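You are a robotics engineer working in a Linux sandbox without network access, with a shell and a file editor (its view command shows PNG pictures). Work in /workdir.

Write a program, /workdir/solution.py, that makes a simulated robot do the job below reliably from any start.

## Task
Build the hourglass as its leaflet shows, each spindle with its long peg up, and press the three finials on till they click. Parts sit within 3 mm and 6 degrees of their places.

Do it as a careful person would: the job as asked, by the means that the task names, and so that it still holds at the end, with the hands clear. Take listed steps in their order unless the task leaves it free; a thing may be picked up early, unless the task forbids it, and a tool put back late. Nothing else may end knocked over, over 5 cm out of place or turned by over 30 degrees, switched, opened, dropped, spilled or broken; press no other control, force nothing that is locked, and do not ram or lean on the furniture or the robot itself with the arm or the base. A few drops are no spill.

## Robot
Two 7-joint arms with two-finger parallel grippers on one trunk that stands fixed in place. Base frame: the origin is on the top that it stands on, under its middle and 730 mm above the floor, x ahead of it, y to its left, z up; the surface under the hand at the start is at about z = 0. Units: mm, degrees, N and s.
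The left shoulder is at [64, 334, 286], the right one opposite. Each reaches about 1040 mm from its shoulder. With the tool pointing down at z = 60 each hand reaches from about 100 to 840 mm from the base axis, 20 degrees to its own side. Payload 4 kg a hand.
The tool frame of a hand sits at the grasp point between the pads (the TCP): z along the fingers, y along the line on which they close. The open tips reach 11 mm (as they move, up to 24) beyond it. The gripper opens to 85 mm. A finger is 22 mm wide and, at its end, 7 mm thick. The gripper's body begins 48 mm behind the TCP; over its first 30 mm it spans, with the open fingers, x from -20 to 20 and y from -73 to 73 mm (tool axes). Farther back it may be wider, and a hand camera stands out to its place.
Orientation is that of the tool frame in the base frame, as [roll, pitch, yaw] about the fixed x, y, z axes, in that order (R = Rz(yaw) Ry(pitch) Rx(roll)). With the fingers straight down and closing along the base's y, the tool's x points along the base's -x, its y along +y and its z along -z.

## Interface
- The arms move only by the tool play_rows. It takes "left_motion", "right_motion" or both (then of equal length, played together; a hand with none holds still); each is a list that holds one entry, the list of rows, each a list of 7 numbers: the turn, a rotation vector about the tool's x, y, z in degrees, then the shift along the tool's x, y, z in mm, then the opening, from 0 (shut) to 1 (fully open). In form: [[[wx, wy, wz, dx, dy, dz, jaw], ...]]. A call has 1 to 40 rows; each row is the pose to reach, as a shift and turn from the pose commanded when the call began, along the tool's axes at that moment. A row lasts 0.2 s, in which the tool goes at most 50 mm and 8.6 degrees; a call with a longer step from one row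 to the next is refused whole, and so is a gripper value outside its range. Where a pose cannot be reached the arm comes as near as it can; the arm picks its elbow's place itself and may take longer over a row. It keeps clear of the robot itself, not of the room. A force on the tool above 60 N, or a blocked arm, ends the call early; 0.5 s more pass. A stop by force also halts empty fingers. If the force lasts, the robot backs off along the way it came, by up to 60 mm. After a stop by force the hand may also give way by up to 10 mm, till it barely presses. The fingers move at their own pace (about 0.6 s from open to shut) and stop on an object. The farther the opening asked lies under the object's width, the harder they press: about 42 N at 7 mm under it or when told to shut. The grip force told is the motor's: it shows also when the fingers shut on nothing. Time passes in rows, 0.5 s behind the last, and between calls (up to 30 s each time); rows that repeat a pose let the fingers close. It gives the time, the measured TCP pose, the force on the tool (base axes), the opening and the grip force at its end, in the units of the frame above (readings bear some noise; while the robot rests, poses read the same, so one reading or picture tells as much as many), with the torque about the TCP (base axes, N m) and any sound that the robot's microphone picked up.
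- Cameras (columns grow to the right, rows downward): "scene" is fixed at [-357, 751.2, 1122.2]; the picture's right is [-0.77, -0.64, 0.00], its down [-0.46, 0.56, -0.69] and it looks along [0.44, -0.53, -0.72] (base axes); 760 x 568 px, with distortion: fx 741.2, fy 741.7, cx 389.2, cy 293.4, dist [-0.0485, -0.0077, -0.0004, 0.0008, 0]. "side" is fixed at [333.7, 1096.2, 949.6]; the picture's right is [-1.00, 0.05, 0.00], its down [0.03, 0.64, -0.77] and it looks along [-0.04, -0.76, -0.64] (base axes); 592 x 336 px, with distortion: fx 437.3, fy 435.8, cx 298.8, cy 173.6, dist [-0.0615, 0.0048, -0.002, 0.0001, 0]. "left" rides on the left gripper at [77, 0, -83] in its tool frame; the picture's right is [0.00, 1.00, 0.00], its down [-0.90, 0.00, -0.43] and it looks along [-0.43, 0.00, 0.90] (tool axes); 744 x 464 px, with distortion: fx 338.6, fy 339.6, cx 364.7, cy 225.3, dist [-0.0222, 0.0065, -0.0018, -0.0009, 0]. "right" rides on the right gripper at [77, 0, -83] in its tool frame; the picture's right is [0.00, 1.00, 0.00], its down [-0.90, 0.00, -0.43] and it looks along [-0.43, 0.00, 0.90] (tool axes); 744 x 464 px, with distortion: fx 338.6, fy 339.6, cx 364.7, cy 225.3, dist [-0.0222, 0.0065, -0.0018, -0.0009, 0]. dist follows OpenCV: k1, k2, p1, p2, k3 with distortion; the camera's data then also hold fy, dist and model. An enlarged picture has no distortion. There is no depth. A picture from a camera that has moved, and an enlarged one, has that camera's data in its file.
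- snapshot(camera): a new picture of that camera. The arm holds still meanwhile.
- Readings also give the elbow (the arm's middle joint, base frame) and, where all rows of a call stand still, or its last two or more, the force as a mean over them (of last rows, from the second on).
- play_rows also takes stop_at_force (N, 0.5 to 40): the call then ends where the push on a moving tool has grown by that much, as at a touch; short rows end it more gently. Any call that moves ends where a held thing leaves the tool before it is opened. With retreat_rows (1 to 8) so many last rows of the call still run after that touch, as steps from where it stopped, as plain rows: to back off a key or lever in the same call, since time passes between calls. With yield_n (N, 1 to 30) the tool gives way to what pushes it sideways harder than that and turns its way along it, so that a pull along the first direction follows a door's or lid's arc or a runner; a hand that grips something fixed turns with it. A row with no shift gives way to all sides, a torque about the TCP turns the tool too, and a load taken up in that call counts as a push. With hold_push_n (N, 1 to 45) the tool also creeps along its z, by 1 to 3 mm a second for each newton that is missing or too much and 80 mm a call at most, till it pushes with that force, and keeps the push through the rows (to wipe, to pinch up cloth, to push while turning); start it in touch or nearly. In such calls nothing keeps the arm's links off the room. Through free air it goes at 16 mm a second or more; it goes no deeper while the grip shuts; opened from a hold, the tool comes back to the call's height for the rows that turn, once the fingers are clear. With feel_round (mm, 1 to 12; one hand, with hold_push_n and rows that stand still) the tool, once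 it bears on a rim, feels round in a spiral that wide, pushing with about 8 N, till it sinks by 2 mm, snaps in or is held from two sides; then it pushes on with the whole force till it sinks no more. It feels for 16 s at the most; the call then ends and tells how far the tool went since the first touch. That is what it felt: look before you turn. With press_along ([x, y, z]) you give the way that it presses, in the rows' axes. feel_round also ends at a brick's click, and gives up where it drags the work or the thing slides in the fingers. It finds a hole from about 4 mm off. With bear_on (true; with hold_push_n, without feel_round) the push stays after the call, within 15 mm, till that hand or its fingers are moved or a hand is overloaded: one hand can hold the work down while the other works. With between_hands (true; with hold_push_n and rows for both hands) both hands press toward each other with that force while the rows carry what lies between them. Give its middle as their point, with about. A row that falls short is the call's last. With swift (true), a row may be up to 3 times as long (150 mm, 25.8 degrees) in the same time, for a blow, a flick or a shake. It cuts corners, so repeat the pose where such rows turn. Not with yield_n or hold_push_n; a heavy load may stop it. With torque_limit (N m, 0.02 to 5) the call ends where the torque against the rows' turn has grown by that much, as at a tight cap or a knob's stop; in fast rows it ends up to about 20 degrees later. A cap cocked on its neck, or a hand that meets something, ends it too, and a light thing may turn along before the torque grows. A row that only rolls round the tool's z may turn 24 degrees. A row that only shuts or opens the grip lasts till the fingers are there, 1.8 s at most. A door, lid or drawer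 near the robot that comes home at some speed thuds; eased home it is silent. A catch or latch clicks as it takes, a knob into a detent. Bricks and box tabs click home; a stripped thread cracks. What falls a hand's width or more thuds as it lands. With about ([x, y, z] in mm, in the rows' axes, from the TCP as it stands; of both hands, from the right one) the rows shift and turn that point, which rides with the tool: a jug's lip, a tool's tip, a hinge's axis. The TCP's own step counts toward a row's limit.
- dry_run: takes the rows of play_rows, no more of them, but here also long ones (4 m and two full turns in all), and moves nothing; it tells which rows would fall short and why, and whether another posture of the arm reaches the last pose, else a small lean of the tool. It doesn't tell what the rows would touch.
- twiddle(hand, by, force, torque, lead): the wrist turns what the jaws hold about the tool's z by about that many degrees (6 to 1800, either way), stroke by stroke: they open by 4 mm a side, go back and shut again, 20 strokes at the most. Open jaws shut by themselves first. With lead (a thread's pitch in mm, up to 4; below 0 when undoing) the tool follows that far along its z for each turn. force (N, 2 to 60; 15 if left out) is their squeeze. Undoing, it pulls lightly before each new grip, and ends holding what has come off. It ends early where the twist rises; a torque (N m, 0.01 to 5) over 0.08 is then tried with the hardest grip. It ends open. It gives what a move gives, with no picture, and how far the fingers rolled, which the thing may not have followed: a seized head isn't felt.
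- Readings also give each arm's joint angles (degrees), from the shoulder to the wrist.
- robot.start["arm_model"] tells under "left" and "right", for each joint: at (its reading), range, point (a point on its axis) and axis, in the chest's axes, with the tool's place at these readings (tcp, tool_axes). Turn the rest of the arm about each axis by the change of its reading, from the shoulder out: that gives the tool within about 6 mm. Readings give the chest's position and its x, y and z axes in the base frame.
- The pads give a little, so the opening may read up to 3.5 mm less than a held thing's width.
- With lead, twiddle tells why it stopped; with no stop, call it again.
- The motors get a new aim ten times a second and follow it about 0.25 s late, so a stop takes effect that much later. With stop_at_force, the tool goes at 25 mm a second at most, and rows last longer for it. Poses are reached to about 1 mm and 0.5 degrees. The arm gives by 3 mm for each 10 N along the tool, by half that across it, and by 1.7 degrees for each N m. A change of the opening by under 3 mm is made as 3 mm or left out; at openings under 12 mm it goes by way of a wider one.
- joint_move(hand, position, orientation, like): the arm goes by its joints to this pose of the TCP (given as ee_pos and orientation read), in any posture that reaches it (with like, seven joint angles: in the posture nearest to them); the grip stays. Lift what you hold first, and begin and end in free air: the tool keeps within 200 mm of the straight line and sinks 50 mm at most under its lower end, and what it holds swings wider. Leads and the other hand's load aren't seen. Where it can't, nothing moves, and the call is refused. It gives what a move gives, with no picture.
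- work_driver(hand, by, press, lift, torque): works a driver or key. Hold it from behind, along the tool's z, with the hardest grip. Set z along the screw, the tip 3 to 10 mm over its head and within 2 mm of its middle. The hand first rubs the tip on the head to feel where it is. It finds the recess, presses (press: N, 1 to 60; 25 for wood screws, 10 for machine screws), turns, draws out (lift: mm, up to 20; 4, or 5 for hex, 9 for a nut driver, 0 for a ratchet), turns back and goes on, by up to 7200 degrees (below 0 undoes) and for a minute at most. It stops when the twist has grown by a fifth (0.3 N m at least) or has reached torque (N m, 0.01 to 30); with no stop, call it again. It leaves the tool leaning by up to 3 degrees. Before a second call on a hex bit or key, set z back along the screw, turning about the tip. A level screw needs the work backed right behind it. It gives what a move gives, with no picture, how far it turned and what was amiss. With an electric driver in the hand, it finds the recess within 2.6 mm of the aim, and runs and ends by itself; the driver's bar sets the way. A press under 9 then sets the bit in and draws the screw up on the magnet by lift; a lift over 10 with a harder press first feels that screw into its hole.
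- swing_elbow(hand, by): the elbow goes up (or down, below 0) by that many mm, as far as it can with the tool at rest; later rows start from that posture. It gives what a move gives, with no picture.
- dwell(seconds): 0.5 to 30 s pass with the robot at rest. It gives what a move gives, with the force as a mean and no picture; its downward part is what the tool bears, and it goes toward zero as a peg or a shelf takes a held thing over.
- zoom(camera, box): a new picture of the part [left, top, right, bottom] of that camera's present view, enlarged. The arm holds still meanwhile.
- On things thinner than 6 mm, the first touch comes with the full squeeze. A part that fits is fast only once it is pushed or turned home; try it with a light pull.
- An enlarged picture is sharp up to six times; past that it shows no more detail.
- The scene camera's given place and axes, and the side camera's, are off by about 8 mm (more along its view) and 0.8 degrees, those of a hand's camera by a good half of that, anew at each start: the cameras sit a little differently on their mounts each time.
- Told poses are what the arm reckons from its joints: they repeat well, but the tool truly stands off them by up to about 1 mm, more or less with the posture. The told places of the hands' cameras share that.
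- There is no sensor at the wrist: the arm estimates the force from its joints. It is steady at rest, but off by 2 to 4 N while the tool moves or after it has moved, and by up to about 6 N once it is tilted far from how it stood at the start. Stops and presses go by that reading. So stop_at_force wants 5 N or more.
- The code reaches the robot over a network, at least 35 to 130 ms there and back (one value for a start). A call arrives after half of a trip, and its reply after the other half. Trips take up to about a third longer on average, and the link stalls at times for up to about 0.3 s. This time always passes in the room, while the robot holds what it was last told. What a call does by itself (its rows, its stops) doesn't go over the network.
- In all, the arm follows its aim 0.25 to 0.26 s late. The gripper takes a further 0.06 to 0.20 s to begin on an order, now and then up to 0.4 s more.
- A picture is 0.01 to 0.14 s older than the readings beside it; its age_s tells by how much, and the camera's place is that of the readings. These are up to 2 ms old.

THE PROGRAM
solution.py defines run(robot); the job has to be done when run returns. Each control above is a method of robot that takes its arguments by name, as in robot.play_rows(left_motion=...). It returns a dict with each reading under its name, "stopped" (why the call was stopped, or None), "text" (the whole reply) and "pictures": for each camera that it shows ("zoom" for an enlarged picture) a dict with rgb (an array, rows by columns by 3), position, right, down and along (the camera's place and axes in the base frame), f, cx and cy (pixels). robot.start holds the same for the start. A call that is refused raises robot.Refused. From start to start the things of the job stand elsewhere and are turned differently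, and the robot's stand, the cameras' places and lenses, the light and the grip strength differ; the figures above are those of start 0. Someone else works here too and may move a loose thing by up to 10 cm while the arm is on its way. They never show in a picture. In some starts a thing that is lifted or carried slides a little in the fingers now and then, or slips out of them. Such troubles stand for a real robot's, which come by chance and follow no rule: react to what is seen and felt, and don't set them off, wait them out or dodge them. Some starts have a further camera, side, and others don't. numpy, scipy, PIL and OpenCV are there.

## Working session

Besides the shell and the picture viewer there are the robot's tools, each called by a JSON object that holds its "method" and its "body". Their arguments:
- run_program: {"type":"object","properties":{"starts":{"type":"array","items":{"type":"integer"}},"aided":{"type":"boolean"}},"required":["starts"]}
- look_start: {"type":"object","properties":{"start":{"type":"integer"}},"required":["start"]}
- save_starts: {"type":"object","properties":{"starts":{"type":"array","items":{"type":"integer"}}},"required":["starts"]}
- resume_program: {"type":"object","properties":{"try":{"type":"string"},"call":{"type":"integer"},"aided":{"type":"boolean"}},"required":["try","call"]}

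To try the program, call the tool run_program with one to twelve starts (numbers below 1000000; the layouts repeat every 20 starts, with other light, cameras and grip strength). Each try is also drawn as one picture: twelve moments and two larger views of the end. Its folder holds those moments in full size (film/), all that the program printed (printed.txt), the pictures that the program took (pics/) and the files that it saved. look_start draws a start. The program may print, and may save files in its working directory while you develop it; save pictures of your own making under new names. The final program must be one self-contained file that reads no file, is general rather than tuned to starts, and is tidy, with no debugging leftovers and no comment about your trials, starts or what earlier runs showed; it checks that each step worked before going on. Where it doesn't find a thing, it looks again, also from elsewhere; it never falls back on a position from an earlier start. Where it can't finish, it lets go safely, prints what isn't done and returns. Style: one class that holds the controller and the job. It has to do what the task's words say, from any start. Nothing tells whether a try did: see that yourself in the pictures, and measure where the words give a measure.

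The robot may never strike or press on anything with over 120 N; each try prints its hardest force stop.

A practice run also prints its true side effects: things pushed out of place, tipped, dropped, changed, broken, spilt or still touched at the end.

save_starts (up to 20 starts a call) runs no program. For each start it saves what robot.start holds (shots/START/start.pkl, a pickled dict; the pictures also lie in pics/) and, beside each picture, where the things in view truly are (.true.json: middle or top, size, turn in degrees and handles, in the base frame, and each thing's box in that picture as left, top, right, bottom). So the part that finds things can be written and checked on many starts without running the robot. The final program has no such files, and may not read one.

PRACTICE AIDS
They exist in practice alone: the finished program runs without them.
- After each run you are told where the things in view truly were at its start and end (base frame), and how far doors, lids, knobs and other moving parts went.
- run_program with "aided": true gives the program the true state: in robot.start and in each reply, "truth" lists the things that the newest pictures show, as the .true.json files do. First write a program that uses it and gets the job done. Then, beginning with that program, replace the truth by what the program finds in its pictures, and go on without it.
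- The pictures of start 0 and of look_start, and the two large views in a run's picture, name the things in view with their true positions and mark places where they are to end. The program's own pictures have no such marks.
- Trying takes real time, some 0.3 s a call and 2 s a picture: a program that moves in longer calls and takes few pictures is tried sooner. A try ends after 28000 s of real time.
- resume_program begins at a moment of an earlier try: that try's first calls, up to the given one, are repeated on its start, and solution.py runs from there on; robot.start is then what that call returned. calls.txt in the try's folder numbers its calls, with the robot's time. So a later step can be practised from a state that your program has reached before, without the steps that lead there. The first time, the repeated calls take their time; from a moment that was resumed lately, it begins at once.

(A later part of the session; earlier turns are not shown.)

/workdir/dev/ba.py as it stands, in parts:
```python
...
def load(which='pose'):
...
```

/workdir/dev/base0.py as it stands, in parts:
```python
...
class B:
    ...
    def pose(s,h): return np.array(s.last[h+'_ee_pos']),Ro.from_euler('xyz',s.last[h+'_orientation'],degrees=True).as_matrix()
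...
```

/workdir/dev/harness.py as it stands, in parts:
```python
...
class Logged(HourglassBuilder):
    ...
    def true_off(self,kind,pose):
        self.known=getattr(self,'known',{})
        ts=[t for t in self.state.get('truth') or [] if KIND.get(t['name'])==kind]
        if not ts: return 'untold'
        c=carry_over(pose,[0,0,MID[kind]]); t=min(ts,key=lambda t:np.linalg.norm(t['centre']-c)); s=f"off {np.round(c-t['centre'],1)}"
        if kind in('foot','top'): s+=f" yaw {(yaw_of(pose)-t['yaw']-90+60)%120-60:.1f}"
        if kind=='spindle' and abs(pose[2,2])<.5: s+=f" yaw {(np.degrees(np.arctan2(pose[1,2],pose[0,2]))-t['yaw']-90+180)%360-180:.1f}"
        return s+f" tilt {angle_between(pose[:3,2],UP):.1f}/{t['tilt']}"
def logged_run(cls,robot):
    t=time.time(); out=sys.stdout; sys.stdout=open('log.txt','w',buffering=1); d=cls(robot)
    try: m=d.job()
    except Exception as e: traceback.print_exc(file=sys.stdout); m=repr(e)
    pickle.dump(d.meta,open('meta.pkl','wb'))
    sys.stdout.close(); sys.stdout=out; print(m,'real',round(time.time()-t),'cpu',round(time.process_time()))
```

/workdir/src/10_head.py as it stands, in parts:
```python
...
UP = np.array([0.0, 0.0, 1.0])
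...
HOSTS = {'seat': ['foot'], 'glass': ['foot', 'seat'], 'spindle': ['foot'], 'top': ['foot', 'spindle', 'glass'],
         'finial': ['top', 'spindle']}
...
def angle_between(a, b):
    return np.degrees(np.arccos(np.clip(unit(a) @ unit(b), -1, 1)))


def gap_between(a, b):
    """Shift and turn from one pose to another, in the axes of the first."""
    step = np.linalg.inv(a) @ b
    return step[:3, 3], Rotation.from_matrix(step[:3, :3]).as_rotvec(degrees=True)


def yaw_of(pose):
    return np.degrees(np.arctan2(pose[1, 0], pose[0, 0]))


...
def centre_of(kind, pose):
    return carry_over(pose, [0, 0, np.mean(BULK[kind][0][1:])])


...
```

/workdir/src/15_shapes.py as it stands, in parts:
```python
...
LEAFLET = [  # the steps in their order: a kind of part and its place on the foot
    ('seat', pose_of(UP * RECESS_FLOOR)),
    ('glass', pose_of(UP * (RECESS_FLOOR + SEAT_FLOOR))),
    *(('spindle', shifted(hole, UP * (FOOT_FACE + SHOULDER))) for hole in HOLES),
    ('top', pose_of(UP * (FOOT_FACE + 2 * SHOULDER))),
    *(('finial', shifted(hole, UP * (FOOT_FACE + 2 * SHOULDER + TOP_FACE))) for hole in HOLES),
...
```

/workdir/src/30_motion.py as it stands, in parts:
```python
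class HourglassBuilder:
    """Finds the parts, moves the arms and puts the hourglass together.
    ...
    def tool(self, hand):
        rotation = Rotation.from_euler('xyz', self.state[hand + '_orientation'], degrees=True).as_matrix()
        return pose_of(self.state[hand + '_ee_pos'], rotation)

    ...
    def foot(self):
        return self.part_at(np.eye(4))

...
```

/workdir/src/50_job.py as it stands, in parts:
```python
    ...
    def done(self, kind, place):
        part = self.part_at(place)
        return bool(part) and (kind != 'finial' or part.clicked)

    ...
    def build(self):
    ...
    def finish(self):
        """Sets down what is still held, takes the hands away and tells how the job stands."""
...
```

```bash
cd /workdir && cat src/50_job.py; for f in harness fake vis lay; do echo "#### $f"; cat dev/$f.py; done
```

```text
    # ------------------------------------------------------------------------------------ handling

    def take_plan(self, hand, part, grasp):
        """The best way to come down on a part with a grasp, turned about the part's axis."""
        width, upright = GRIP[part.kind][0], abs(part.pose[2, 2]) > 0.95
        pose = part.pose if upright or part.kind == 'top' else aligned(part.kind, part.pose, pose_of(rotation=turn([0, -90, 0])))
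        floor = carry_over(pose, rings_of(part.kind))[:, 2].min() + 1.5
        tools = [pose @ spin(angle) @ grasp for angle in range(0, 360, 120 if part.kind == 'top' else 15)]
        tools = [shifted(tool, UP * max(floor - lowest_tip(tool, width), 0)) for tool in tools
                 if angle_between(tool[:3, 2], -UP) < 56 and abs(tool[2, 1]) < 0.3]
        costs = np.array([angle_between(tool[:3, 2], -UP) + 100 * abs(tool[2, 1]) for tool in tools])
        strokes = [[shifted(tool, UP * height) for height in (75, 25, 0)] for tool in tools]
        touch = ['table', 'cradle', part.name] + [other.name for other in self.built() if other.kind in DISCS and floor > 10]
        return self.plan(hand, strokes, width + 18, touch=touch, costs=costs)

    def put_plan(self, hand, load, place):
        """The best way to bring a held part to its place: a look from above, down into it, and away."""
        grasp, depth = np.linalg.inv(load.pose), DEPTH[load.kind]
        width, _, _, lowest = GRIP[load.kind]
        if angle_between(grasp[:3, 2], -UP) > 55 or lowest_tip(grasp, width) < lowest - 1.5:
            return None
        target, outward = self.foot().pose @ place, self.foot().pose[:3, :3] @ place[:3, 3] * [1, 1, 0] / HOLE_CIRCLE
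        tools = [target @ spin(angle) @ grasp for angle in range(0, 360, 120 if load.kind == 'top' else 15)]
        tools = [tool for tool in tools if abs(tool[:3, 1] @ outward) < 0.75]
        strokes = []
        for tool in tools:
            aside = 25 * outward if load.kind == 'spindle' else -tool[:3, 0] * [1, 1, 0] * {'top': 45, 'finial': 15}.get(load.kind, 0)
            strokes.append([shifted(tool, step) for step in (aside + UP * (depth + 25), UP * (depth + 5), 0, UP * 75)])
        costs = np.array([angle_between(tool[:3, 2], -UP) + 15 * (1 - tool[:3, 0] @ outward) for tool in tools])
        touch = [part.name for part in self.built() if part.kind in HOSTS[load.kind]]
        return self.plan(hand, strokes, width + 12, load, touch, costs)

    def holding(self, part, grasp):
        return SimpleNamespace(part=part, kind=part.kind, pose=np.linalg.inv(grasp))

    def best_grasp(self, hand, part, place):
        """The grasp with which a hand would best put a spindle in its place, and the cost; or None."""
        plans = (self.put_plan(hand, self.holding(part, grasp_on(part.kind, tilt)), place) for tilt in TILTS[:7])
        return next(filter(None, plans), None)

    def fetch(self, kind, place):
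        """Picks up a part with the hand and the grasp that lead best to its place."""
        parts = [part for part in self.parts if part.kind == kind and part.place is None]
        if not parts:
            return self.search(kind, place)
        offers = []
        for tilt in (90, -90) if kind == 'spindle' else TILTS + (90, -90, 134, -134, 180):
            if offers and min(offers)[0] < 3 * abs(tilt) + 60:
                break
            for hand, angle in itertools.product(HANDS, range(0, 120, 15) if kind == 'top' else [0]):
                grasp = spin(angle) @ grasp_on(kind, tilt)
                plans = [(plan, part) for part in parts if (plan := self.take_plan(hand, part, grasp))]
                if plans:
                    plan, part = min(plans, key=lambda offer: offer[0].cost)
                    onward = (self.best_grasp(OTHER[hand], part, place) if kind == 'spindle'
                              else self.put_plan(hand, self.holding(part, grasp), place))
                    offers.append((plan.cost + (onward.cost if onward else 300 + 3 * abs(tilt)), len(offers), plan, part))
        if not offers:
            raise RuntimeError(f'neither hand can get at the {kind}')
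        self.take(*min(offers)[2:])

    def take(self, plan, part):
        hand, grasp = plan.hand, np.linalg.inv(part.pose) @ plan.poses[-1]
        self.travel(plan)
        self.slide(hand, opening=plan.opening)
        self.measure_part(hand, part)
        goal = part.pose @ grasp
        self.as_planned(goal, plan.poses[-1])
        self.slide(hand, shifted(goal, UP * 75))
        if self.lower(hand, goal, 25) > 3 or not self.grip(hand, part):
            self.slide(hand, opening=plan.opening)
            self.rise(hand, 75)
            raise RuntimeError(f'the {hand} hand has missed the {part.kind}')
        self.rise(hand, 55)

    def as_planned(self, goal, planned):
        """Insists that a measured goal lies so near to the planned one that the plan still holds."""
        shift, twist = gap_between(planned, goal)
        if np.linalg.norm(shift) > 10 or np.linalg.norm(twist) > 8:
            raise RuntimeError('things have shifted since the move was planned')

    def grip(self, hand, part):
        """Shuts the fingers on a part, and tells whether they have it."""
        self.slide(hand, opening=0, wait=3)
        if abs(self.width(hand) - GRIP[part.kind][0]) > 4:
            return False
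        pose = np.linalg.inv(self.tool(hand)) @ part.pose
        across = centre_of(part.kind, pose)[1] if part.kind != 'spindle' else pose[1, 3]
        self.load[hand] = SimpleNamespace(part=part, kind=part.kind, pose=shifted(pose, [0, -across, 0]))
        return True

    def let_go(self, hand, opening):
        """Eases off, opens the fingers and leaves the part where it is."""
        load, self.load[hand] = self.load[hand], None
        load.part.pose = self.tool(hand) @ load.pose
        eased = shifted(self.tool(hand), UP * max(self.state[hand + '_ft_force'][2] - 4, 0) / 4)
        self.slide(hand, eased, opening=opening, wait=2)

    def meetings(self, giver, grasp):
        """Pairs of plans by which both hands meet on a spindle, low over the table."""
        taker, load = OTHER[giver], self.load[giver]
        side, foot = np.sign(self.arms[taker].shoulder[1]), self.foot().pose[:3, 3]
        spots = [np.array(spot, float) for spot in itertools.product((250, 330, 410), range(-240, 241, 120), (130, 230, 330))]
        for spot in sorted(spots, key=lambda spot: 3 * spot[2] + abs(spot[1]) + abs(spot[0] - 350) + np.linalg.norm(spot - foot) / 2):
            for axis in ([0, side, 1], [0, side, 1.7], [-0.7, side, 1.3], [0.7, side, 1.3]):
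                poses = [pose_of(spot, axes_from(axis, UP)) @ spin(angle) for angle in range(0, 360, 30)]
                tools = [[tool] for pose in poses if (tool := pose @ np.linalg.inv(load.pose))[2, 2] < -0.3]
                if giving := self.plan(giver, tools, 0, load, least=25):
                    pose = giving.poses[0] @ load.pose
                    across = giving.poses[0][:3, 2]
                    strokes = [[shifted(pose_of(pose[:3, 3], axes_from(pose[:3, 2], np.cross(across, pose[:3, 2]) * way)) @ grasp,
                                        pose[:3, 2] * back) for back in (70, 35, 0)] for way in (1, -1)]
                    centres, radii, _ = self.balls(giver, giving.track, 40, None)
                    if taking := self.plan(taker, strokes, 40, other=(centres[0], radii), least=5):
                        yield giving, taking

    def hand_over(self, giver, place):
        """Passes a spindle to the other hand, which takes it from its upper end. Tells whether that is possible."""
        taker, load = OTHER[giver], self.load[giver]
        onward = self.best_grasp(taker, load.part, place)
        if not onward or abs(load.pose[2, 2]) > 0.6:
            return False
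        pairs = list(itertools.islice(self.meetings(giver, np.linalg.inv(onward.load.pose)), 6))
        if not pairs:
            return False
        giving, taking = min(pairs, key=lambda pair: pair[0].cost + pair[1].cost)
        grasp = np.linalg.inv(giving.poses[0] @ load.pose) @ taking.poses[-1]
        self.travel(giving)
        self.travel(taking, make_room=False)
        self.slide(taker, opening=40)
        self.measure_load(giver)
        load.part.pose = self.tool(giver) @ load.pose
        goal = load.part.pose @ grasp
        self.as_planned(goal, taking.poses[-1])
        before = shifted(goal, load.part.pose[:3, 2] * 55)
        self.slide(taker, before)
        if self.slide(taker, goal, pace=5, stop_at_force=10)['stopped'] or not self.grip(taker, load.part):
            self.slide(taker, opening=40)
            self.slide(taker, before, pace=15)
            raise RuntimeError(f'the {taker} hand has missed the spindle')
        self.load[giver] = None
        self.slide(giver, opening=40, wait=2)
        self.slide(giver, self.tool(giver) @ pose_of([0, 0, -70]), pace=20)
        return True

    def set_down(self, hand):
        """Sets a held part on a free spot between the arms, upright if it can, so that it may be taken anew."""
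        load = self.load[hand]
        spots = np.array(list(itertools.product(range(220, 461, 60), range(-240, 241, 60), [40])), float)
        free = np.min([distance_to_solid(spots, solid) for solid in self.solids()[1:] if solid[0] != 'wall'], 0)
        free = np.minimum(free, self.clutter.query(spots)[0]) if self.clutter else free
        dislike = np.linalg.norm(spots - [330, 0, 40], axis=1) / 8 + np.maximum(140 - free, 0)
        rests, targets, costs = RESTS[load.kind][load.kind == 'spindle':], [], []
        for spot, cost in zip(spots[np.argsort(dislike)[:8]], np.sort(dislike)):
            for (height, tilt), heading in itertools.product(rests, range(0, 360, 30)):
                for roll in range(0, 360, 180) if tilt == 90 else [0]:
                    rest = pose_of(UP * height, turn([0, 0, heading]) @ turn([0, tilt, 0]))
                    tool = aligned_grasp(rest, roll, load)
                    if angle_between(tool[:3, 2], -UP) < 66:
                        targets.append(shifted(tool, (spot - centre_of(load.kind, rest)) * [1, 1, 0]))
                        costs.append(cost + 2 * tilt + 30 * rest[0, 2])
        plan = self.plan(hand, [[shifted(tool, UP * height) for height in (40, 0, 75)] for tool in targets],
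                         GRIP[load.kind][0] + 16, load, ['table'], np.array(costs))
        if not plan:
            raise RuntimeError(f'there is no spot to set the {load.kind} on')
        target = plan.poses[1] @ load.pose
        self.travel(plan)
        self.measure_load(hand)
        goal = target @ np.linalg.inv(load.pose)
        self.as_planned(goal, plan.poses[1])
        self.lower(hand, goal, 15, 4)
        self.let_go(hand, plan.opening)
        load.part.pose = target
        self.rise(hand, 75)

    # ------------------------------------------------------------------------------------ building

    def insert(self, plan, place):
        """Lowers a held part into its place, lets go of it and looks whether it sits there."""
        hand, load, part = plan.hand, plan.load, plan.load.part
        turned_place = np.linalg.inv(self.foot().pose) @ plan.poses[2] @ load.pose
        self.travel(plan)
        self.slide(hand)
        self.measure_load(hand)
        self.measure_assembly(hand)
        goal, depth = self.foot().pose @ turned_place @ np.linalg.inv(load.pose), DEPTH[load.kind]
        self.as_planned(goal, plan.poses[2])
        clicks, enough = self.clicks, min(depth / 2, 4.5)
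        if self.lower(hand, goal, depth + 5, 3) > enough and self.clicks == clicks:
            self.bear_down(hand, 10, feel_round=3)
            if self.tool(hand)[2, 3] - goal[2, 3] > enough and self.clicks == clicks:
                self.slide(hand, shifted(goal, UP * (depth + 25)), pace=10)
                raise RuntimeError(f'the {load.kind} does not go in')
        if load.kind == 'finial':
            part.clicked = self.press(hand, clicks)
        self.let_go(hand, plan.opening)
        self.rise(hand, 75)
        if not part.clicked and not self.in_place([self.view(hand, [(load.kind, part.pose)], 45)], load.kind, place):
            self.strike_off(part)
            raise RuntimeError(f'the {load.kind} is not seen in its place')
        part.place, part.pose = place, self.foot().pose @ place

    def press(self, hand, clicks):
        """Presses down harder and harder till a further click is heard, and tells whether it was."""
        for push in (15, 25, 35, 45):
            if self.clicks == clicks:
                self.bear_down(hand, push)
        return self.clicks > clicks

    def press_home(self, part):
        """Presses a finial that sits on its peg with the tips of the shut fingers."""
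        tips = [pose_of(part.pose[:3, 3] + UP * BULK['finial'][0][2]) @ spin(angle) @ pose_of(rotation=turn([180, tilt, 0]))
                for angle in range(0, 360, 30) for tilt in (0, 10, -10)]
        strokes = [[shifted(tip @ pose_of([0, 0, -tip_reach(0)]), UP * height) for height in (45, 0)] for tip in tips]
        plans = [self.plan(hand, strokes, 0, touch=[part.name], costs=np.tile([0, 30, 30], 12)) for hand in HANDS]
        if not any(plans):
            raise RuntimeError('neither hand can get at the finial')
        plan, clicks = min(filter(None, plans), key=lambda plan: plan.cost), self.clicks
        self.travel(plan)
        self.slide(plan.hand, opening=0, wait=2)
        self.lower(plan.hand, plan.poses[1], 15, 5)
        part.clicked = self.press(plan.hand, clicks)
        self.rise(plan.hand, 50)
        if not part.clicked:
            raise RuntimeError('the finial does not click')

    def done(self, kind, place):
        part = self.part_at(place)
        return bool(part) and (kind != 'finial' or part.clicked)

    def advance(self, kind, place):
        """Does the next thing that a step of the leaflet needs."""
        hand = next((hand for hand in HANDS if self.load[hand]), None)
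        if not self.foot():
            self.search('foot', np.eye(4))
        elif self.part_at(place):
            self.press_home(self.part_at(place))
        elif not hand:
            self.fetch(kind, place)
        elif plan := self.put_plan(hand, self.load[hand], place):
            self.insert(plan, place)
        elif kind != 'spindle' or not self.hand_over(hand, place):
            self.set_down(hand)

    def build(self):
        self.survey()
        for kind, place in LEAFLET:
            for _ in range(ATTEMPTS):
                if not self.done(kind, place):
                    try:
                        self.advance(kind, place)
                    except (RuntimeError, self.robot.Refused) as setback:
                        print(f'Setback at the {kind}: {setback}.')
            if not self.done(kind, place):
                return

    def finish(self):
        """Sets down what is still held, takes the hands away and tells how the job stands."""
        for hand in HANDS:
            with contextlib.suppress(RuntimeError, self.robot.Refused):
                if self.load[hand]:
                    self.set_down(hand)
            with contextlib.suppress(RuntimeError, self.robot.Refused):
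                self.park(hand)
        undone = [kind for kind, place in LEAFLET if not self.done(kind, place)]
        print('Not done: ' + ', '.join(undone) + '.' if undone else 'The hourglass is built.')
#### harness


import pickle,time,sys,traceback
np.set_printoptions(precision=2,suppress=True,linewidth=170)
KIND={'hourglass foot':'foot','cork seat':'seat','sand glass':'glass','knobbed hourglass top':'top','turned spindle':'spindle','acorn finial':'finial'}
MID={'foot':11,'seat':7,'glass':72,'top':16,'spindle':7.5,'finial':12.5}
class Logged(HourglassBuilder):
    n=0; verbose=True
    def __init__(self,robot):
        super().__init__(robot); self.meta=[]; self.tag=''
    def call(self,control,**a):
        try: r=super().call(control,**a)
        except self.robot.Refused as e:
            print('   REFUSED',control,str(e)[:150]); raise
        h=a.get('hand') or ('left' if 'left_motion' in a else 'right' if 'right_motion' in a else None)
        self.n+=1
        if h and self.verbose:
            S=self.state; extra=[l[:160] for l in r['text'].split('\n') if not l.startswith(('t:','left_','right_','chest','truth')) and 'joints allow' not in l]
            print(f"  #{self.n} {control[:5]} {h[0]} t{S['t']:.0f}",S[h+'_ee_pos'],'F',S[h+'_ft_force'],'w',S[h+'_width'],extra or '')
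        return r
    def view(self,hand,*a,**k):
        v=super().view(hand,*a,**k); v.n=self.n
        self.meta.append(dict(n=self.n,tag=self.tag,hand=hand,pose=v.pose,tool=self.tool(hand),fingers=v.fingers,balls=v.balls,truth=self.state.get('truth'),parts=[(p.kind,p.pose.copy(),p.place is not None) for p in self.parts],load=self.load[hand] and (self.load[hand].part.kind,self.load[hand].pose.copy())))
        return v
    def true_off(self,kind,pose):
        self.known=getattr(self,'known',{})
        ts=[t for t in self.state.get('truth') or [] if KIND.get(t['name'])==kind]
        if not ts: return 'untold'
        c=carry_over(pose,[0,0,MID[kind]]); t=min(ts,key=lambda t:np.linalg.norm(t['centre']-c)); s=f"off {np.round(c-t['centre'],1)}"
        if kind in('foot','top'): s+=f" yaw {(yaw_of(pose)-t['yaw']-90+60)%120-60:.1f}"
        if kind=='spindle' and abs(pose[2,2])<.5: s+=f" yaw {(np.degrees(np.arctan2(pose[1,2],pose[0,2]))-t['yaw']-90+180)%360-180:.1f}"
        return s+f" tilt {angle_between(pose[:3,2],UP):.1f}/{t['tilt']}"
def logged_run(cls,robot):
    t=time.time(); out=sys.stdout; sys.stdout=open('log.txt','w',buffering=1); d=cls(robot)
    try: m=d.job()
    except Exception as e: traceback.print_exc(file=sys.stdout); m=repr(e)
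    pickle.dump(d.meta,open('meta.pkl','wb'))
    sys.stdout.close(); sys.stdout=out; print(m,'real',round(time.time()-t),'cpu',round(time.process_time()))
#### fake
"""A kinematic stand-in for the robot: no pictures, no contact."""
import pickle,numpy as np,sys
from scipy.spatial.transform import Rotation
class Fake:
    class Refused(Exception): pass
    def __init__(s,S,start):
        s.S=S; s.start=pickle.load(open(f'/workdir/shots/{start}/start.pkl','rb')); s.st=dict(s.start); s.n=0
        s.arms={h:S.arm_from_model(s.start['arm_model'][h],np.array(s.start['chest position'])) for h in S.HANDS}
    def rep(s):
        s.n+=1; return dict(s.st,stopped=None,text='')
    def set(s,h,q):
        T=s.S.forward(s.arms[h],q)[0][0]
        s.st[h+'_joint angles']=list(q); s.st[h+'_ee_pos']=T[:3,3].tolist(); s.st[h+'_orientation']=Rotation.from_matrix(T[:3,:3]).as_euler('xyz',degrees=True).tolist()
    def joint_move(s,hand,position,orientation,like): s.set(hand,np.array(like)); return s.rep()
    def play_rows(s,**a):
        for h in s.S.HANDS:
            if h+'_motion' in a:
                q=np.array([s.st[h+'_joint angles']]); T0=s.S.forward(s.arms[h],q)[0][0]
                for row in a[h+'_motion'][0]:
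                    q,ok=s.S.follow(s.arms[h],q,(T0@s.S.pose_of(row[3:6],s.S.turn(row[:3])))[None])
                s.set(h,q[0]); s.st[h+'_width']=row[6]*85
        return s.rep()
    def snapshot(s,camera): return s.rep()
    def dwell(s,seconds): return s.rep()
    def zoom(s,camera,box): return dict(s.rep(),pictures={'zoom':s.start['pictures'][camera]})
#### vis
import sys; sys.path[:0]=['.','dev']
import pickle,time,json,cv2,numpy as np
from mont import mont; from lay import things
import solution as S
from types import SimpleNamespace
np.set_printoptions(precision=2,suppress=True,linewidth=170)
def loadv(path):
    path=path.replace('.png',''); d=json.load(open(path+'.json')); d['rgb']=cv2.imread(path+'.png')[:,:,::-1]
    v=S.view_of(d); v.blind=np.zeros(v.shades.shape[:2],bool); return v
def bgr(v):
    L=v.shades@np.linalg.inv(np.array([[1,1,1/3],[0,-2,1/3],[-1,1,1/3]])); im=np.exp(L)-6
    return np.ascontiguousarray(np.clip(im*(200/np.quantile(im,.98)),0,255)[:,:,::-1]).astype(np.uint8)
def draw(v,bodies,screens=(),im=None,col=None,k=1,reach=.5):
    im=cv2.resize(bgr(v),None,fx=k,fy=k,interpolation=cv2.INTER_CUBIC) if im is None else im
    p,a=S.visible_edges(v,bodies,list(screens))
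    if len(p)<2: return im
    t,w=S.nearest_steps(v,p,a,reach)
    for q,ww in zip(S.project(v,p),w): cv2.circle(im,tuple((((q+.5)*k-.5)*8).astype(int)),8,col or ((0,255,0) if ww>.4 else (0,0,255)),-1,cv2.LINE_AA,3)
    return im
def crop(v,im,bodies,k=1,pad=15):
    p=np.concatenate([S.project(v,S.edges_of(kd,ps,v.pose[:3,3])[0]) for kd,ps in bodies])*k
    lo=np.maximum(p.min(0)-pad,0).astype(int); hi=(p.max(0)+pad).astype(int); return im[lo[1]:hi[1],lo[0]:hi[0]]
def fitbox(im,w,h):
    f=min(w/im.shape[1],h/im.shape[0]); return cv2.resize(im,None,fx=f,fy=f,interpolation=cv2.INTER_AREA if f<1 else cv2.INTER_CUBIC)
KIND={'hourglass foot':'foot','cork seat':'seat','sand glass':'glass','knobbed hourglass top':'top','turned spindle':'spindle','acorn finial':'finial'}
def true_pose(t):
    k=KIND[t['name']]; c=np.array(t['centre'],float)
    if k=='spindle':
        ax=S.turn([0,0,t['yaw']])@[0,1,0]; return S.pose_of(c-7.5*ax,S.axes_from(ax,S.UP))
    return S.pose_of(c*[1,1,0])@S.spin(t['yaw']+90)
def true_parts(s): return [(KIND[t['name']],true_pose(t)) for t in things(s) if t['name'] in KIND]
import glob,os
def load_run(r,pred=lambda m:True):
    meta=pickle.load(open(r+'/meta.pkl','rb'))
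    fs=[f for f in sorted(glob.glob(r+'/pics/*.png'),key=lambda f:int(os.path.basename(f).split('_')[0])) if not os.path.basename(f).startswith('000')]
    assert len(fs)==len(meta),(len(fs),len(meta))
    out=[]
    for m,f in zip(meta,fs):
        if pred(m):
            v=loadv(f); v.told=v.pose; v.pose=m['pose']; v.fingers=m['fingers']; v.balls=m['balls']; v.blind=S.covered_by(v,*v.balls); v.m=m; v.file=f; out.append(v)
    return out
#### lay
import json,glob,numpy as np
def things(s):
    T={}
    for f in glob.glob(f'/workdir/shots/{s}/pics/*.true.json'):
        d=json.load(open(f))
        for t in (d if isinstance(d,list) else d['things']): T[t['name']+str(t['centre'])]=t
    return list(T.values())
```

```bash
cd /workdir && cat > src/90_run.py <<'EOF'


def run(robot):
    builder = HourglassBuilder(robot)
    try:
        builder.build()
    except (RuntimeError, robot.Refused) as trouble:
        print(f'Giving up: {trouble}.')
    finally:
        builder.finish()
EOF
cat > dev/job1.py <<'EOF'


def _wrap(name):
    def f(self,*a,**k):
        desc=' '.join(x if isinstance(x,str) else getattr(x,'name',None) or getattr(x,'hand','') for x in a if not isinstance(x,(list,np.ndarray,dict,tuple)))
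        print(f'> {name} {desc}'); old,self.tag=self.tag,name; t=time.process_time()
        try: return getattr(super(Dev,self),name)(*a,**k)
        finally: self.tag=old
    return f
_fit_part=fit_part; LAST=[]
def fit_part(*a,**k):
    f=_fit_part(*a,**k); LAST.append(f); return f
_fit_camera=fit_camera
def fit_camera(*a):
    f=_fit_camera(*a); print('   camera',f.kind,f'{f.share:.2f}',np.r_[gap_between(np.eye(4),f.mount)]); return f
class Dev(Logged):
    for _n in 'calibrate search find_assembly fetch take hand_over set_down insert press_home park'.split(): locals()[_n]=_wrap(_n)
    def note(self,kind,pose):
        p=super().note(kind,pose); print('   noted',p.name,centre_of(kind,pose),self.true_off(kind,pose)); return p
    def measure_part(self,hand,part):
        old=part.pose; del LAST[:]
        try: super().measure_part(hand,part)
        finally: print('   PART',part.kind,'shares',[round(f.share,2) for f in LAST],'moved',part.pose[:3,3]-old[:3,3],self.true_off(part.kind,part.pose))
    def measure_load(self,hand):
        L=self.load[hand]; old=L.pose; del LAST[:]
        super().measure_load(hand)
        print('   LOAD',L.kind,f'share {LAST[0].share:.2f} best {max(f.share for f in LAST):.2f} n {LAST[0].count}','moved',centre_of(L.kind,L.pose)-centre_of(L.kind,old),f'{angle_between(L.pose[:3,2],old[:3,2]):.1f}',self.true_off(L.kind,self.tool(hand)@L.pose))
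    def fit_hosts(self,views,kind,others):
        old=self.foot().pose; f=super().fit_hosts(views,kind,others)
        print('   HOSTS',kind,f'share {f.share:.2f} n {f.count}','moved',f.pose[:3,3]-old[:3,3],f'{yaw_of(f.pose)-yaw_of(old):.1f}',self.true_off('foot',f.pose)); return f
    def in_place(self,views,kind,place):
        r=super().in_place(views,kind,place); f=LAST[-1]
        print('   PLACED',kind,r,f'share {f.share:.2f} n {f.count} tilt {angle_between(f.pose[:3,2],UP):.1f}',self.true_off(kind,f.pose)); return r
    def lower(self,hand,goal,*a):
        r=super().lower(hand,goal,*a); print('   lowered, left',self.tool(hand)[:3,3]-goal[:3,3]); return r
    def job(self):
        try: self.build()
        finally: self.finish()
        undone=[k for k,p in LEAFLET if not self.done(k,p)]
        return f"undone {undone} sim {self.state['t']:.0f} calls {self.n} setbacks {open('log.txt').read().count('Setback')}"
def run(robot): logged_run(Dev,robot)
EOF
cat dev/build.sh; dev/build.sh dev/harness.py dev/job1.py && python -c "import solution"
```

```text
#!/bin/bash
cd /workdir; cat src/[1-8]*.py "$@" > solution.py
```

{"method": "run_program", "body": {"starts": [0], "aided": true}}

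```text
start 0: the program ran to its end; ended at 1075 s after 535 calls; force stops 0; side effects: none; picture: runs/011_start0/film.png
truly, at the start (base frame, mm): hourglass foot middle [153.0, -100.0, 11.0], turned -11.0 degrees; cork seat middle [288.0, -281.0, 7.0], turned 142.0 degrees; sand glass middle [206.0, -271.0, 72.0], turned -70.0 degrees; knobbed hourglass top middle [343.0, -102.0, 16.0], turned -147.0 degrees; turned spindle middle [456.0, 268.0, 21.0], turned -122.0 degrees; turned spindle middle [429.0, 225.0, 21.0], turned -122.0 degrees; turned spindle middle [403.0, 183.0, 21.0], turned -122.0 degrees; acorn finial middle [281.0, 355.0, 13.0], turned 73.0 degrees; acorn finial middle [305.0, 464.0, 13.0], turned -13.0 degrees; acorn finial middle [208.0, 9.0, 13.0], turned -36.0 degrees; hourglass leaflet middle [558.0, -257.0, 133.0], turned -89.0 degrees; spindle cradle middle [423.0, 229.0, 9.0], turned -122.0 degrees
truly, at the end (base frame, mm): hourglass foot middle [153.0, -100.0, 11.0], turned -11.0 degrees; cork seat middle [153.0, -99.0, 24.0], turned -164.0 degrees; sand glass middle [153.0, -100.0, 94.0], turned -50.0 degrees; knobbed hourglass top middle [153.0, -100.0, 178.0], turned -131.0 degrees; turned spindle middle [162.0, -55.0, 100.0], turned 78.0 degrees; turned spindle middle [187.0, -129.0, 100.0], turned 139.0 degrees; turned spindle middle [111.0, -114.0, 100.0], turned 17.0 degrees; acorn finial middle [187.0, -129.0, 191.0], turned 20.0 degrees; acorn finial middle [476.0, 236.0, 15.0], turned -35.0 degrees; acorn finial middle [111.0, -114.0, 191.0], turned 22.0 degrees; hourglass leaflet middle [573.0, -236.0, 133.0], turned -98.0 degrees; spindle cradle middle [421.0, 231.0, 9.0], turned -121.0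 degrees
undone ['finial'] sim 1075 calls 530 setbacks 21 real 1853 cpu 308
```

```bash
cd /workdir; grep -v '^  #' runs/011_start0/log.txt | cut -c1-200 | head -230
```

```text
   noted spindle 1 [430.07 233.6   28.25] off [7.4 4.6 7.2] yaw -0.1 tilt 90.1/90
   noted spindle 2 [403.63 191.29  28.14] off [7.  4.3 7.1] yaw -0.1 tilt 90.1/90
   noted spindle 3 [456.58 275.89  28.47] off [6.9 3.9 7.5] yaw -0.1 tilt 90.1/90
   noted finial 4 [213.    14.93  17.11] off [5.  5.9 4.1] tilt 0.1/0
   noted top 5 [354.14 -84.31  22.82] off [11.2 17.8 14.8] yaw 6.8 tilt 1.2/0
   noted finial 6 [311.7  471.34  12.5 ] off [ 6.7  7.3 -0.5] tilt 0.0/0
   noted finial 7 [288.15 360.8   16.32] off [7.1 5.8 3.3] tilt 0.2/0
> park left
   noted glass 8 [ 204.17 -269.66   72.  ] off [-1.8  1.3  0. ] tilt 0.0/0
   noted foot 9 [ 149.38 -100.25   11.  ] off [-3.6 -0.3  0. ] yaw -0.2 tilt 0.0/0
   noted seat 10 [ 286.   -280.09    7.  ] off [-2.   0.9  0. ] tilt 0.0/0
> park left
> park right
> calibrate left
   camera foot 0.24 [ 12.72  13.06 -10.76   2.23  -2.42  -0.83]
   camera top 0.25 [ 9.77 12.21 -8.59  2.06 -1.7  -0.46]
> park right
   camera foot 0.73 [ 5.81  2.7   7.78  0.2   0.27 -0.13]
   camera top 0.66 [ 3.84  0.89 13.62  0.24  0.77 -0.42]
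> calibrate right
> park left
   camera foot 0.25 [  1.02  -6.88 -23.75  -2.29   0.05   0.01]
   camera top 0.26 [ -0.54  -6.17 -23.82  -2.05   0.38  -0.53]
   camera foot 0.65 [-1.23 -1.96 -0.09  0.1  -0.15  0.2 ]
   camera top 0.58 [ 5.33 -4.99  5.86 -0.15 -1.7   1.71]
   noted spindle 11 [395.86 185.26  21.  ] off [-0.8 -1.7  0. ] yaw 0.2 tilt 90.0/90
   noted spindle 12 [424.32 229.23  21.  ] off [1.7 0.3 0. ] yaw 0.1 tilt 90.0/90
   noted spindle 13 [450.7  271.62  21.  ] off [ 1.1 -0.4  0. ] yaw 0.1 tilt 90.0/90
   noted glass 14 [ 206.82 -268.42   72.  ] off [0.8 2.6 0. ] tilt 0.0/0
   noted foot 15 [152.   -99.65  14.81] off [-1.   0.4  3.8] yaw -0.0 tilt 0.5/0
   noted top 16 [ 341.53 -103.6     8.  ] off [-1.5 -1.6  0. ] yaw -1.9 tilt 0.0/0
   noted seat 17 [ 291.86 -280.95    7.  ] off [3.9 0.  0. ] tilt 0.0/0
   noted finial 18 [208.09   9.5   12.5 ] off [ 0.1  0.5 -0.5] tilt 0.0/0
   noted finial 19 [307.08 461.97  12.5 ] off [ 2.1 -2.  -0.5] tilt 0.0/0
   noted finial 20 [283.48 353.34  12.5 ] off [ 2.5 -1.7 -0.5] tilt 0.0/0
> fetch seat
> take right seat 17
   PART seat shares [np.float64(0.63), np.float64(0.29)] moved [-4.14  0.74  0.  ] off [-0.3  0.8  0. ] tilt 0.0/0
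   lowered, left [ 0.21 -0.46  0.29]
> insert right
   LOAD seat share 0.80 best 0.80 n 312 moved [-0.71 -0.44  1.54] 0.2 off [-0.9 -1.6 -1.2] tilt 0.7/1
   HOSTS seat share 0.70 n 434 moved [ 0.28 -1.11 -4.33] -0.1 off [-0.8 -0.8 -0.5] yaw -0.1 tilt 0.3/0
   lowered, left [ 0.11  0.45 -0.95]
   HOSTS seat share 0.76 n 464 moved [ 0.42  0.22 -0.05] 0.0 off [-0.4 -0.6 -0.6] yaw -0.0 tilt 0.1/0
   PLACED seat True share 0.77 n 288 tilt 0.5 off [-0.5 -1.  -0.3] tilt 0.5/0
> fetch glass
> take right glass 14
   PART glass shares [np.float64(0.51), np.float64(0.51)] moved [-1.72 -2.78  0.  ] off [-0.9 -0.2  0. ] tilt 0.0/0
   lowered, left [ 0.25 -0.53 -0.34]
> insert right
   LOAD glass share 0.57 best 0.57 n 608 moved [-0.06 -0.47  0.82] 0.2 off [-0.9 -0.3 -0.5] tilt 0.4/0
   HOSTS glass share 0.71 n 536 moved [0.3  0.36 0.41] -0.2 off [-0.5 -0.4 -0.1] yaw -0.3 tilt 0.2/0
   lowered, left [-0.48 -0.29 -0.81]
   HOSTS glass share 0.59 n 377 moved [0.87 0.36 0.36] 0.1 off [ 0.4 -0.   0.2] yaw -0.3 tilt 0.0/0
   PLACED glass True share 0.57 n 617 tilt 0.2 off [-0.6 -0.4 -0.3] tilt 0.2/0
> fetch spindle
> take left spindle 11
   PART spindle shares [np.float64(0.46), np.float64(0.72), np.float64(0.64), np.float64(0.5), np.float64(0.26), np.float64(0.82), np.float64(0.79)] moved [0.9  0.96 0.  ] off [ 0.1 -0.7  0. ] yaw 0.2
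   lowered, left [-0.69 -0.37  0.33]
> hand_over left
   REFUSED joint_move it found no way there; nothing moved
   LOAD spindle share 0.81 best 0.81 n 553 moved [-3.85 -0.32  2.83] 0.3 off [ 0.1 -1.4 -1.7] tilt 45.4/46
> insert right
   LOAD spindle share 0.48 best 0.56 n 569 moved [-7.2  -0.47  0.51] 5.2 off [ 0.9 -1.  -5. ] tilt 5.2/5
   HOSTS spindle share 0.72 n 295 moved [ 0.15 -0.79  0.04] 0.0 off [-0.4 -1.2 -0.1] yaw -0.3 tilt 0.0/0
   lowered, left [-0.27 -0.2  -3.58]
   HOSTS spindle share 0.60 n 464 moved [-0.44  0.63  0.28] 0.3 off [-0.8 -0.5  0.2] yaw 0.0 tilt 0.0/0
   PLACED spindle True share 0.72 n 534 tilt 0.2 off [-0.8 -0.4 -0.4] tilt 0.2/0
> fetch spindle
> take left spindle 12
   PART spindle shares [np.float64(0.36), np.float64(0.81), np.float64(0.29), np.float64(0.63), np.float64(0.81)] moved [-1.3  -0.35  0.  ] off [ 0.4 -0.1  0. ] yaw 0.2 tilt 90.0/90
   lowered, left [-0.55  0.36  0.03]
> hand_over left
   REFUSED joint_move it found no way there; nothing moved
   LOAD spindle share 0.74 best 0.74 n 537 moved [-0.43 -0.33  2.17] 0.2 off [ 0.4 -1.4 -1.7] tilt 45.3/45
> insert right
   LOAD spindle share 0.72 best 0.72 n 572 moved [-1.72 -0.72  2.12] 0.9 off [-1.4  0.5 -2.4] tilt 1.1/1
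   HOSTS spindle share 0.69 n 271 moved [0.93 1.49 0.16] 0.5 off [0.6 0.3 0.1] yaw 0.2 tilt 0.0/0
   lowered, left [-0.07  0.05 -3.1 ]
   HOSTS spindle share 0.58 n 407 moved [-0.19 -0.28 -0.1 ] -0.4 off [ 0.4  0.  -0. ] yaw -0.3 tilt 0.1/0
   PLACED spindle True share 0.69 n 533 tilt 0.2 off [ 0.1 -0.1 -1.1] tilt 0.2/0
> fetch spindle
> take left spindle 13
   PART spindle shares [np.float64(0.36), np.float64(0.79), np.float64(0.79)] moved [-1.46 -0.16  0.  ] off [ 0.6 -0.5  0. ] yaw 0.2 tilt 90.0/90
   lowered, left [-0.87  0.28  0.13]
> hand_over left
   REFUSED joint_move it found no way there; nothing moved
   LOAD spindle share 0.77 best 0.77 n 534 moved [-0.52 -0.34  1.89] 0.1 off [ 0.4 -1.5 -1.4] tilt 45.1/45
> insert right
   LOAD spindle share 0.72 best 0.72 n 566 moved [-0.6   0.17  2.7 ] 0.9 off [-0.4 -1.3 -2.3] tilt 0.9/1
   HOSTS spindle share 0.65 n 278 moved [-1.11  0.28 -0.09] 0.0 off [-0.5  0.6  0. ] yaw 0.2 tilt 0.1/0
   lowered, left [ 0.19 -0.1  -2.48]
   HOSTS spindle share 0.58 n 364 moved [ 0.47 -0.44 -0.08] -0.0 off [-0.1  0.2 -0.1] yaw 0.2 tilt 0.0/0
   PLACED spindle True share 0.69 n 527 tilt 0.2 off [ 0.2 -1.2 -1.3] tilt 0.2/0
> fetch top
> take right top 16
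   PART top shares [np.float64(0.7), np.float64(0.7)] moved [1.09 1.58 0.  ] off [-0.4 -0.   0. ] yaw -0.8 tilt 0.0/0
   lowered, left [ 0.09 -0.28  0.4 ]
Setback at the top: the top has slipped out of the right hand.
> fetch top
> search top
> park left
> park right
   noted top 21 [ 341.01 -101.44    8.  ] off [0.  0.6 0. ] yaw -0.2 tilt 0.0/0
> fetch top
> take right top 21
   PART top shares [np.float64(0.69), np.float64(0.69)] moved [-0.61 -1.27  0.  ] off [-0.6 -0.7  0. ] yaw -0.5 tilt 0.0/0
   lowered, left [0.2 0.3 0.1]
> insert right
   LOAD top share 0.79 best 0.79 n 410 moved [-0.71 -0.46  1.37] 0.2 off [ 0.1 -1.6 -1.6] yaw -0.9 tilt 0.2/0
   HOSTS top share 0.60 n 1295 moved [ 0.82 -0.94 -0.59] -0.1 off [ 0.3 -0.4 -0.6] yaw 0.1 tilt 0.2/0
   lowered, left [ 0.67  0.52 -0.68]
   HOSTS top share 0.58 n 337 moved [-0.59  0.4  -0.02] -0.1 off [-0.3  0.  -0.6] yaw -0.0 tilt 0.2/0
   PLACED top True share 0.73 n 434 tilt 0.4 off [-0.8 -0.5 -0.8] yaw -0.9 tilt 0.4/0
> fetch finial
> take right finial 18
   PART finial shares [np.float64(0.61), np.float64(0.62)] moved [-0.64 -0.84  0.  ] off [-0.6 -0.3 -0.5] tilt 0.0/0
   lowered, left [-0.27 -0.2  -0.24]
> insert right
   LOAD finial share 0.78 best 0.78 n 150 moved [-0.12 -0.44  1.61] 0.6 off [ 1.5 -1.1 -1.7] tilt 0.4/0
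   HOSTS finial share 0.68 n 906 moved [ 0.66 -0.24 -0.09] 0.0 off [ 0.9 -0.6 -0.7] yaw 0.1 tilt 0.1/0
   lowered, left [-0.08  0.67  0.27]
> fetch finial
> take left finial 19
   PART finial shares [np.float64(0.74), np.float64(0.67), np.float64(0.67)] moved [-1.93  1.91  0.  ] off [ 0.1 -0.1 -0.5] tilt 0.0/0
   lowered, left [-0.22 -0.17 -0.64]
> insert left
> park right
Setback at the finial: the finial has slipped out of the left hand.
> fetch finial
> take left finial 20
   PART finial shares [np.float64(0.66), np.float64(0.66)] moved [-1.6   1.26  0.  ] off [ 0.9 -0.4 -0.5] tilt 0.0/0
   lowered, left [-0.07  0.74  0.46]
> insert left
   LOAD finial share 0.85 best 0.85 n 154 moved [-0.4  -0.22  2.02] 0.4 off [-0.7  0.2 -2.2] tilt 0.4/0
   HOSTS finial share 0.71 n 740 moved [-1.39  0.47 -0.28] 0.4 off [-0.4 -0.1 -1. ] yaw 0.5 tilt 0.2/0
   lowered, left [ 0.24 -0.68  0.64]
> fetch finial
> search finial
> park left
> park right
   noted finial 22 [477.93 233.33  11.  ] off [ 0.9 -1.7 -4. ] tilt 90.0/96
> fetch finial
> take left finial 22
   PART finial shares [np.float64(0.68), np.float64(0.33), np.float64(0.32), np.float64(0.65), np.float64(0.28), np.float64(0.29), np.float64(0.68)] moved [-0.07  2.28  0.  ] off [ 0.8  0.6 -4. ] tilt
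   lowered, left [ 0.23 -0.85  8.84]
Setback at the finial: the left hand has missed the finial.
> fetch finial
> take left finial 22
   PART finial shares [np.float64(0.64), np.float64(0.34), np.float64(0.36), np.float64(0.61), np.float64(0.3), np.float64(0.48), np.float64(0.27), np.float64(0.37), np.float64(0.64)] moved [-0.33  0.
   lowered, left [ 0.44 -0.99  8.64]
Setback at the finial: the left hand has missed the finial.
> fetch finial
> take left finial 22
   PART finial shares [np.float64(0.67), np.float64(0.35), np.float64(0.37), np.float64(0.66), np.float64(0.3), np.float64(0.31), np.float64(0.36), np.float64(0.35), np.float64(0.67)] moved [-0.07  0.
   lowered, left [ 0.31 -0.58  9.14]
Setback at the finial: the left hand has missed the finial.
> fetch finial
> take left finial 22
   PART finial shares [np.float64(0.66), np.float64(0.38), np.float64(0.36), np.float64(0.51), np.float64(0.3), np.float64(0.28), np.float64(0.47), np.float64(0.45), np.float64(0.66)] moved [-0.28  0.
   lowered, left [ 0.22 -0.15  8.94]
Setback at the finial: the left hand has missed the finial.
> fetch finial
> take left finial 22
   PART finial shares [np.float64(0.65), np.float64(0.34), np.float64(0.52), np.float64(0.38), np.float64(0.33), np.float64(0.29), np.float64(0.31), np.float64(0.5), np.float64(0.65)] moved [-0.23 -0.
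   lowered, left [ 0.92 -0.68  8.94]
Setback at the finial: the left hand has missed the finial.
> fetch finial
> take left finial 22
   PART finial shares [np.float64(0.66), np.float64(0.53), np.float64(0.33), np.float64(0.36), np.float64(0.31), np.float64(0.32), np.float64(0.46), np.float64(0.44), np.float64(0.66)] moved [-0.09  0
   lowered, left [ 0.52 -1.12  8.84]
Setback at the finial: the left hand has missed the finial.
> fetch finial
> take left finial 22
   PART finial shares [np.float64(0.67), np.float64(0.36), np.float64(0.31), np.float64(0.53), np.float64(0.28), np.float64(0.29), np.float64(0.54), np.float64(0.44), np.float64(0.67)] moved [-0.31 -0
   lowered, left [ 0.72 -0.19  8.84]
Setback at the finial: the left hand has missed the finial.
> fetch finial
> take left finial 22
   PART finial shares [np.float64(0.67), np.float64(0.36), np.float64(0.37), np.float64(0.48), np.float64(0.34), np.float64(0.3), np.float64(0.34), np.float64(0.45), np.float64(0.67)] moved [0.45 0.1 
   lowered, left [ 0.43 -0.29  8.94]
Setback at the finial: the left hand has missed the finial.
> fetch finial
> take left finial 22
   PART finial shares [np.float64(0.66), np.float64(0.35), np.float64(0.38), np.float64(0.47), np.float64(0.34), np.float64(0.26), np.float64(0.48), np.float64(0.45), np.float64(0.66)] moved [-0.39  0
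   lowered, left [ 0.5  -0.75  8.84]
Setback at the finial: the left hand has missed the finial.
> fetch finial
> take left finial 22
   PART finial shares [np.float64(0.67), np.float64(0.35), np.float64(0.37), np.float64(0.33), np.float64(0.29), np.float64(0.6), np.float64(0.3), np.float64(0.47), np.float64(0.67)] moved [ 0.16 -0.1
   lowered, left [ 0.38 -1.38  8.94]
Setback at the finial: the left hand has missed the finial.
> fetch finial
> take left finial 22
   PART finial shares [np.float64(0.68), np.float64(0.32), np.float64(0.38), np.float64(0.65), np.float64(0.28), np.float64(0.31), np.float64(0.45), np.float64(0.33), np.float64(0.68)] moved [-0.32  0
   lowered, left [ 0.47 -0.16  8.64]
Setback at the finial: the left hand has missed the finial.
> fetch finial
> take left finial 22
   PART finial shares [np.float64(0.68), np.float64(0.34), np.float64(0.37), np.float64(0.29), np.float64(0.51), np.float64(0.31), np.float64(0.5), np.float64(0.35), np.float64(0.68)] moved [-0.21  0.
   lowered, left [ 0.03 -1.26  8.84]
Setback at the finial: the left hand has missed the finial.
> fetch finial
> take left finial 22
   PART finial shares [np.float64(0.67), np.float64(0.38), np.float64(0.39), np.float64(0.28), np.float64(0.49), np.float64(0.55), np.float64(0.26), np.float64(0.35), np.float64(0.67)] moved [-0.08 -0
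   lowered, left [ 0.67 -0.56  8.74]
Setback at the finial: the left hand has missed the finial.
> fetch finial
> take left finial 22
   PART finial shares [np.float64(0.65), np.float64(0.36), np.float64(0.63), np.float64(0.36), np.float64(0.31), np.float64(0.29), np.float64(0.4), np.float64(0.31), np.float64(0.65)] moved [0.09 0.26
   lowered, left [ 0.15 -0.53  9.04]
Setback at the finial: the left hand has missed the finial.
> fetch finial
> take left finial 22
   PART finial shares [np.float64(0.7), np.float64(0.55), np.float64(0.36), np.float64(0.37), np.float64(0.31), np.float64(0.36), np.float64(0.34), np.float64(0.45), np.float64(0.71)] moved [ 0.06 -0.
   lowered, left [-0.09 -0.48  9.04]
Setback at the finial: the left hand has missed the finial.
> fetch finial
> take left finial 22
   PART finial shares [np.float64(0.66), np.float64(0.38), np.float64(0.39), np.float64(0.56), np.float64(0.3), np.float64(0.27), np.float64(0.46), np.float64(0.45), np.float64(0.66)] moved [-0.12  0.
   lowered, left [ 0.78 -0.22  9.04]
Setback at the finial: the left hand has missed the finial.
> fetch finial
> take left finial 22
   PART finial shares [np.float64(0.67), np.float64(0.54), np.float64(0.36), np.float64(0.36), np.float64(0.33), np.float64(0.29), np.float64(0.43), np.float64(0.31), np.float64(0.67)] moved [-0.18 -0
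   lowered, left [ 0.48 -0.64  8.74]
Setback at the finial: the left hand has missed the finial.
> fetch finial
> take left finial 22
   PART finial shares [np.float64(0.66), np.float64(0.38), np.float64(0.5), np.float64(0.38), np.float64(0.28), np.float64(0.29), np.float64(0.45), np.float64(0.39), np.float64(0.66)] moved [0.05 0.  
```

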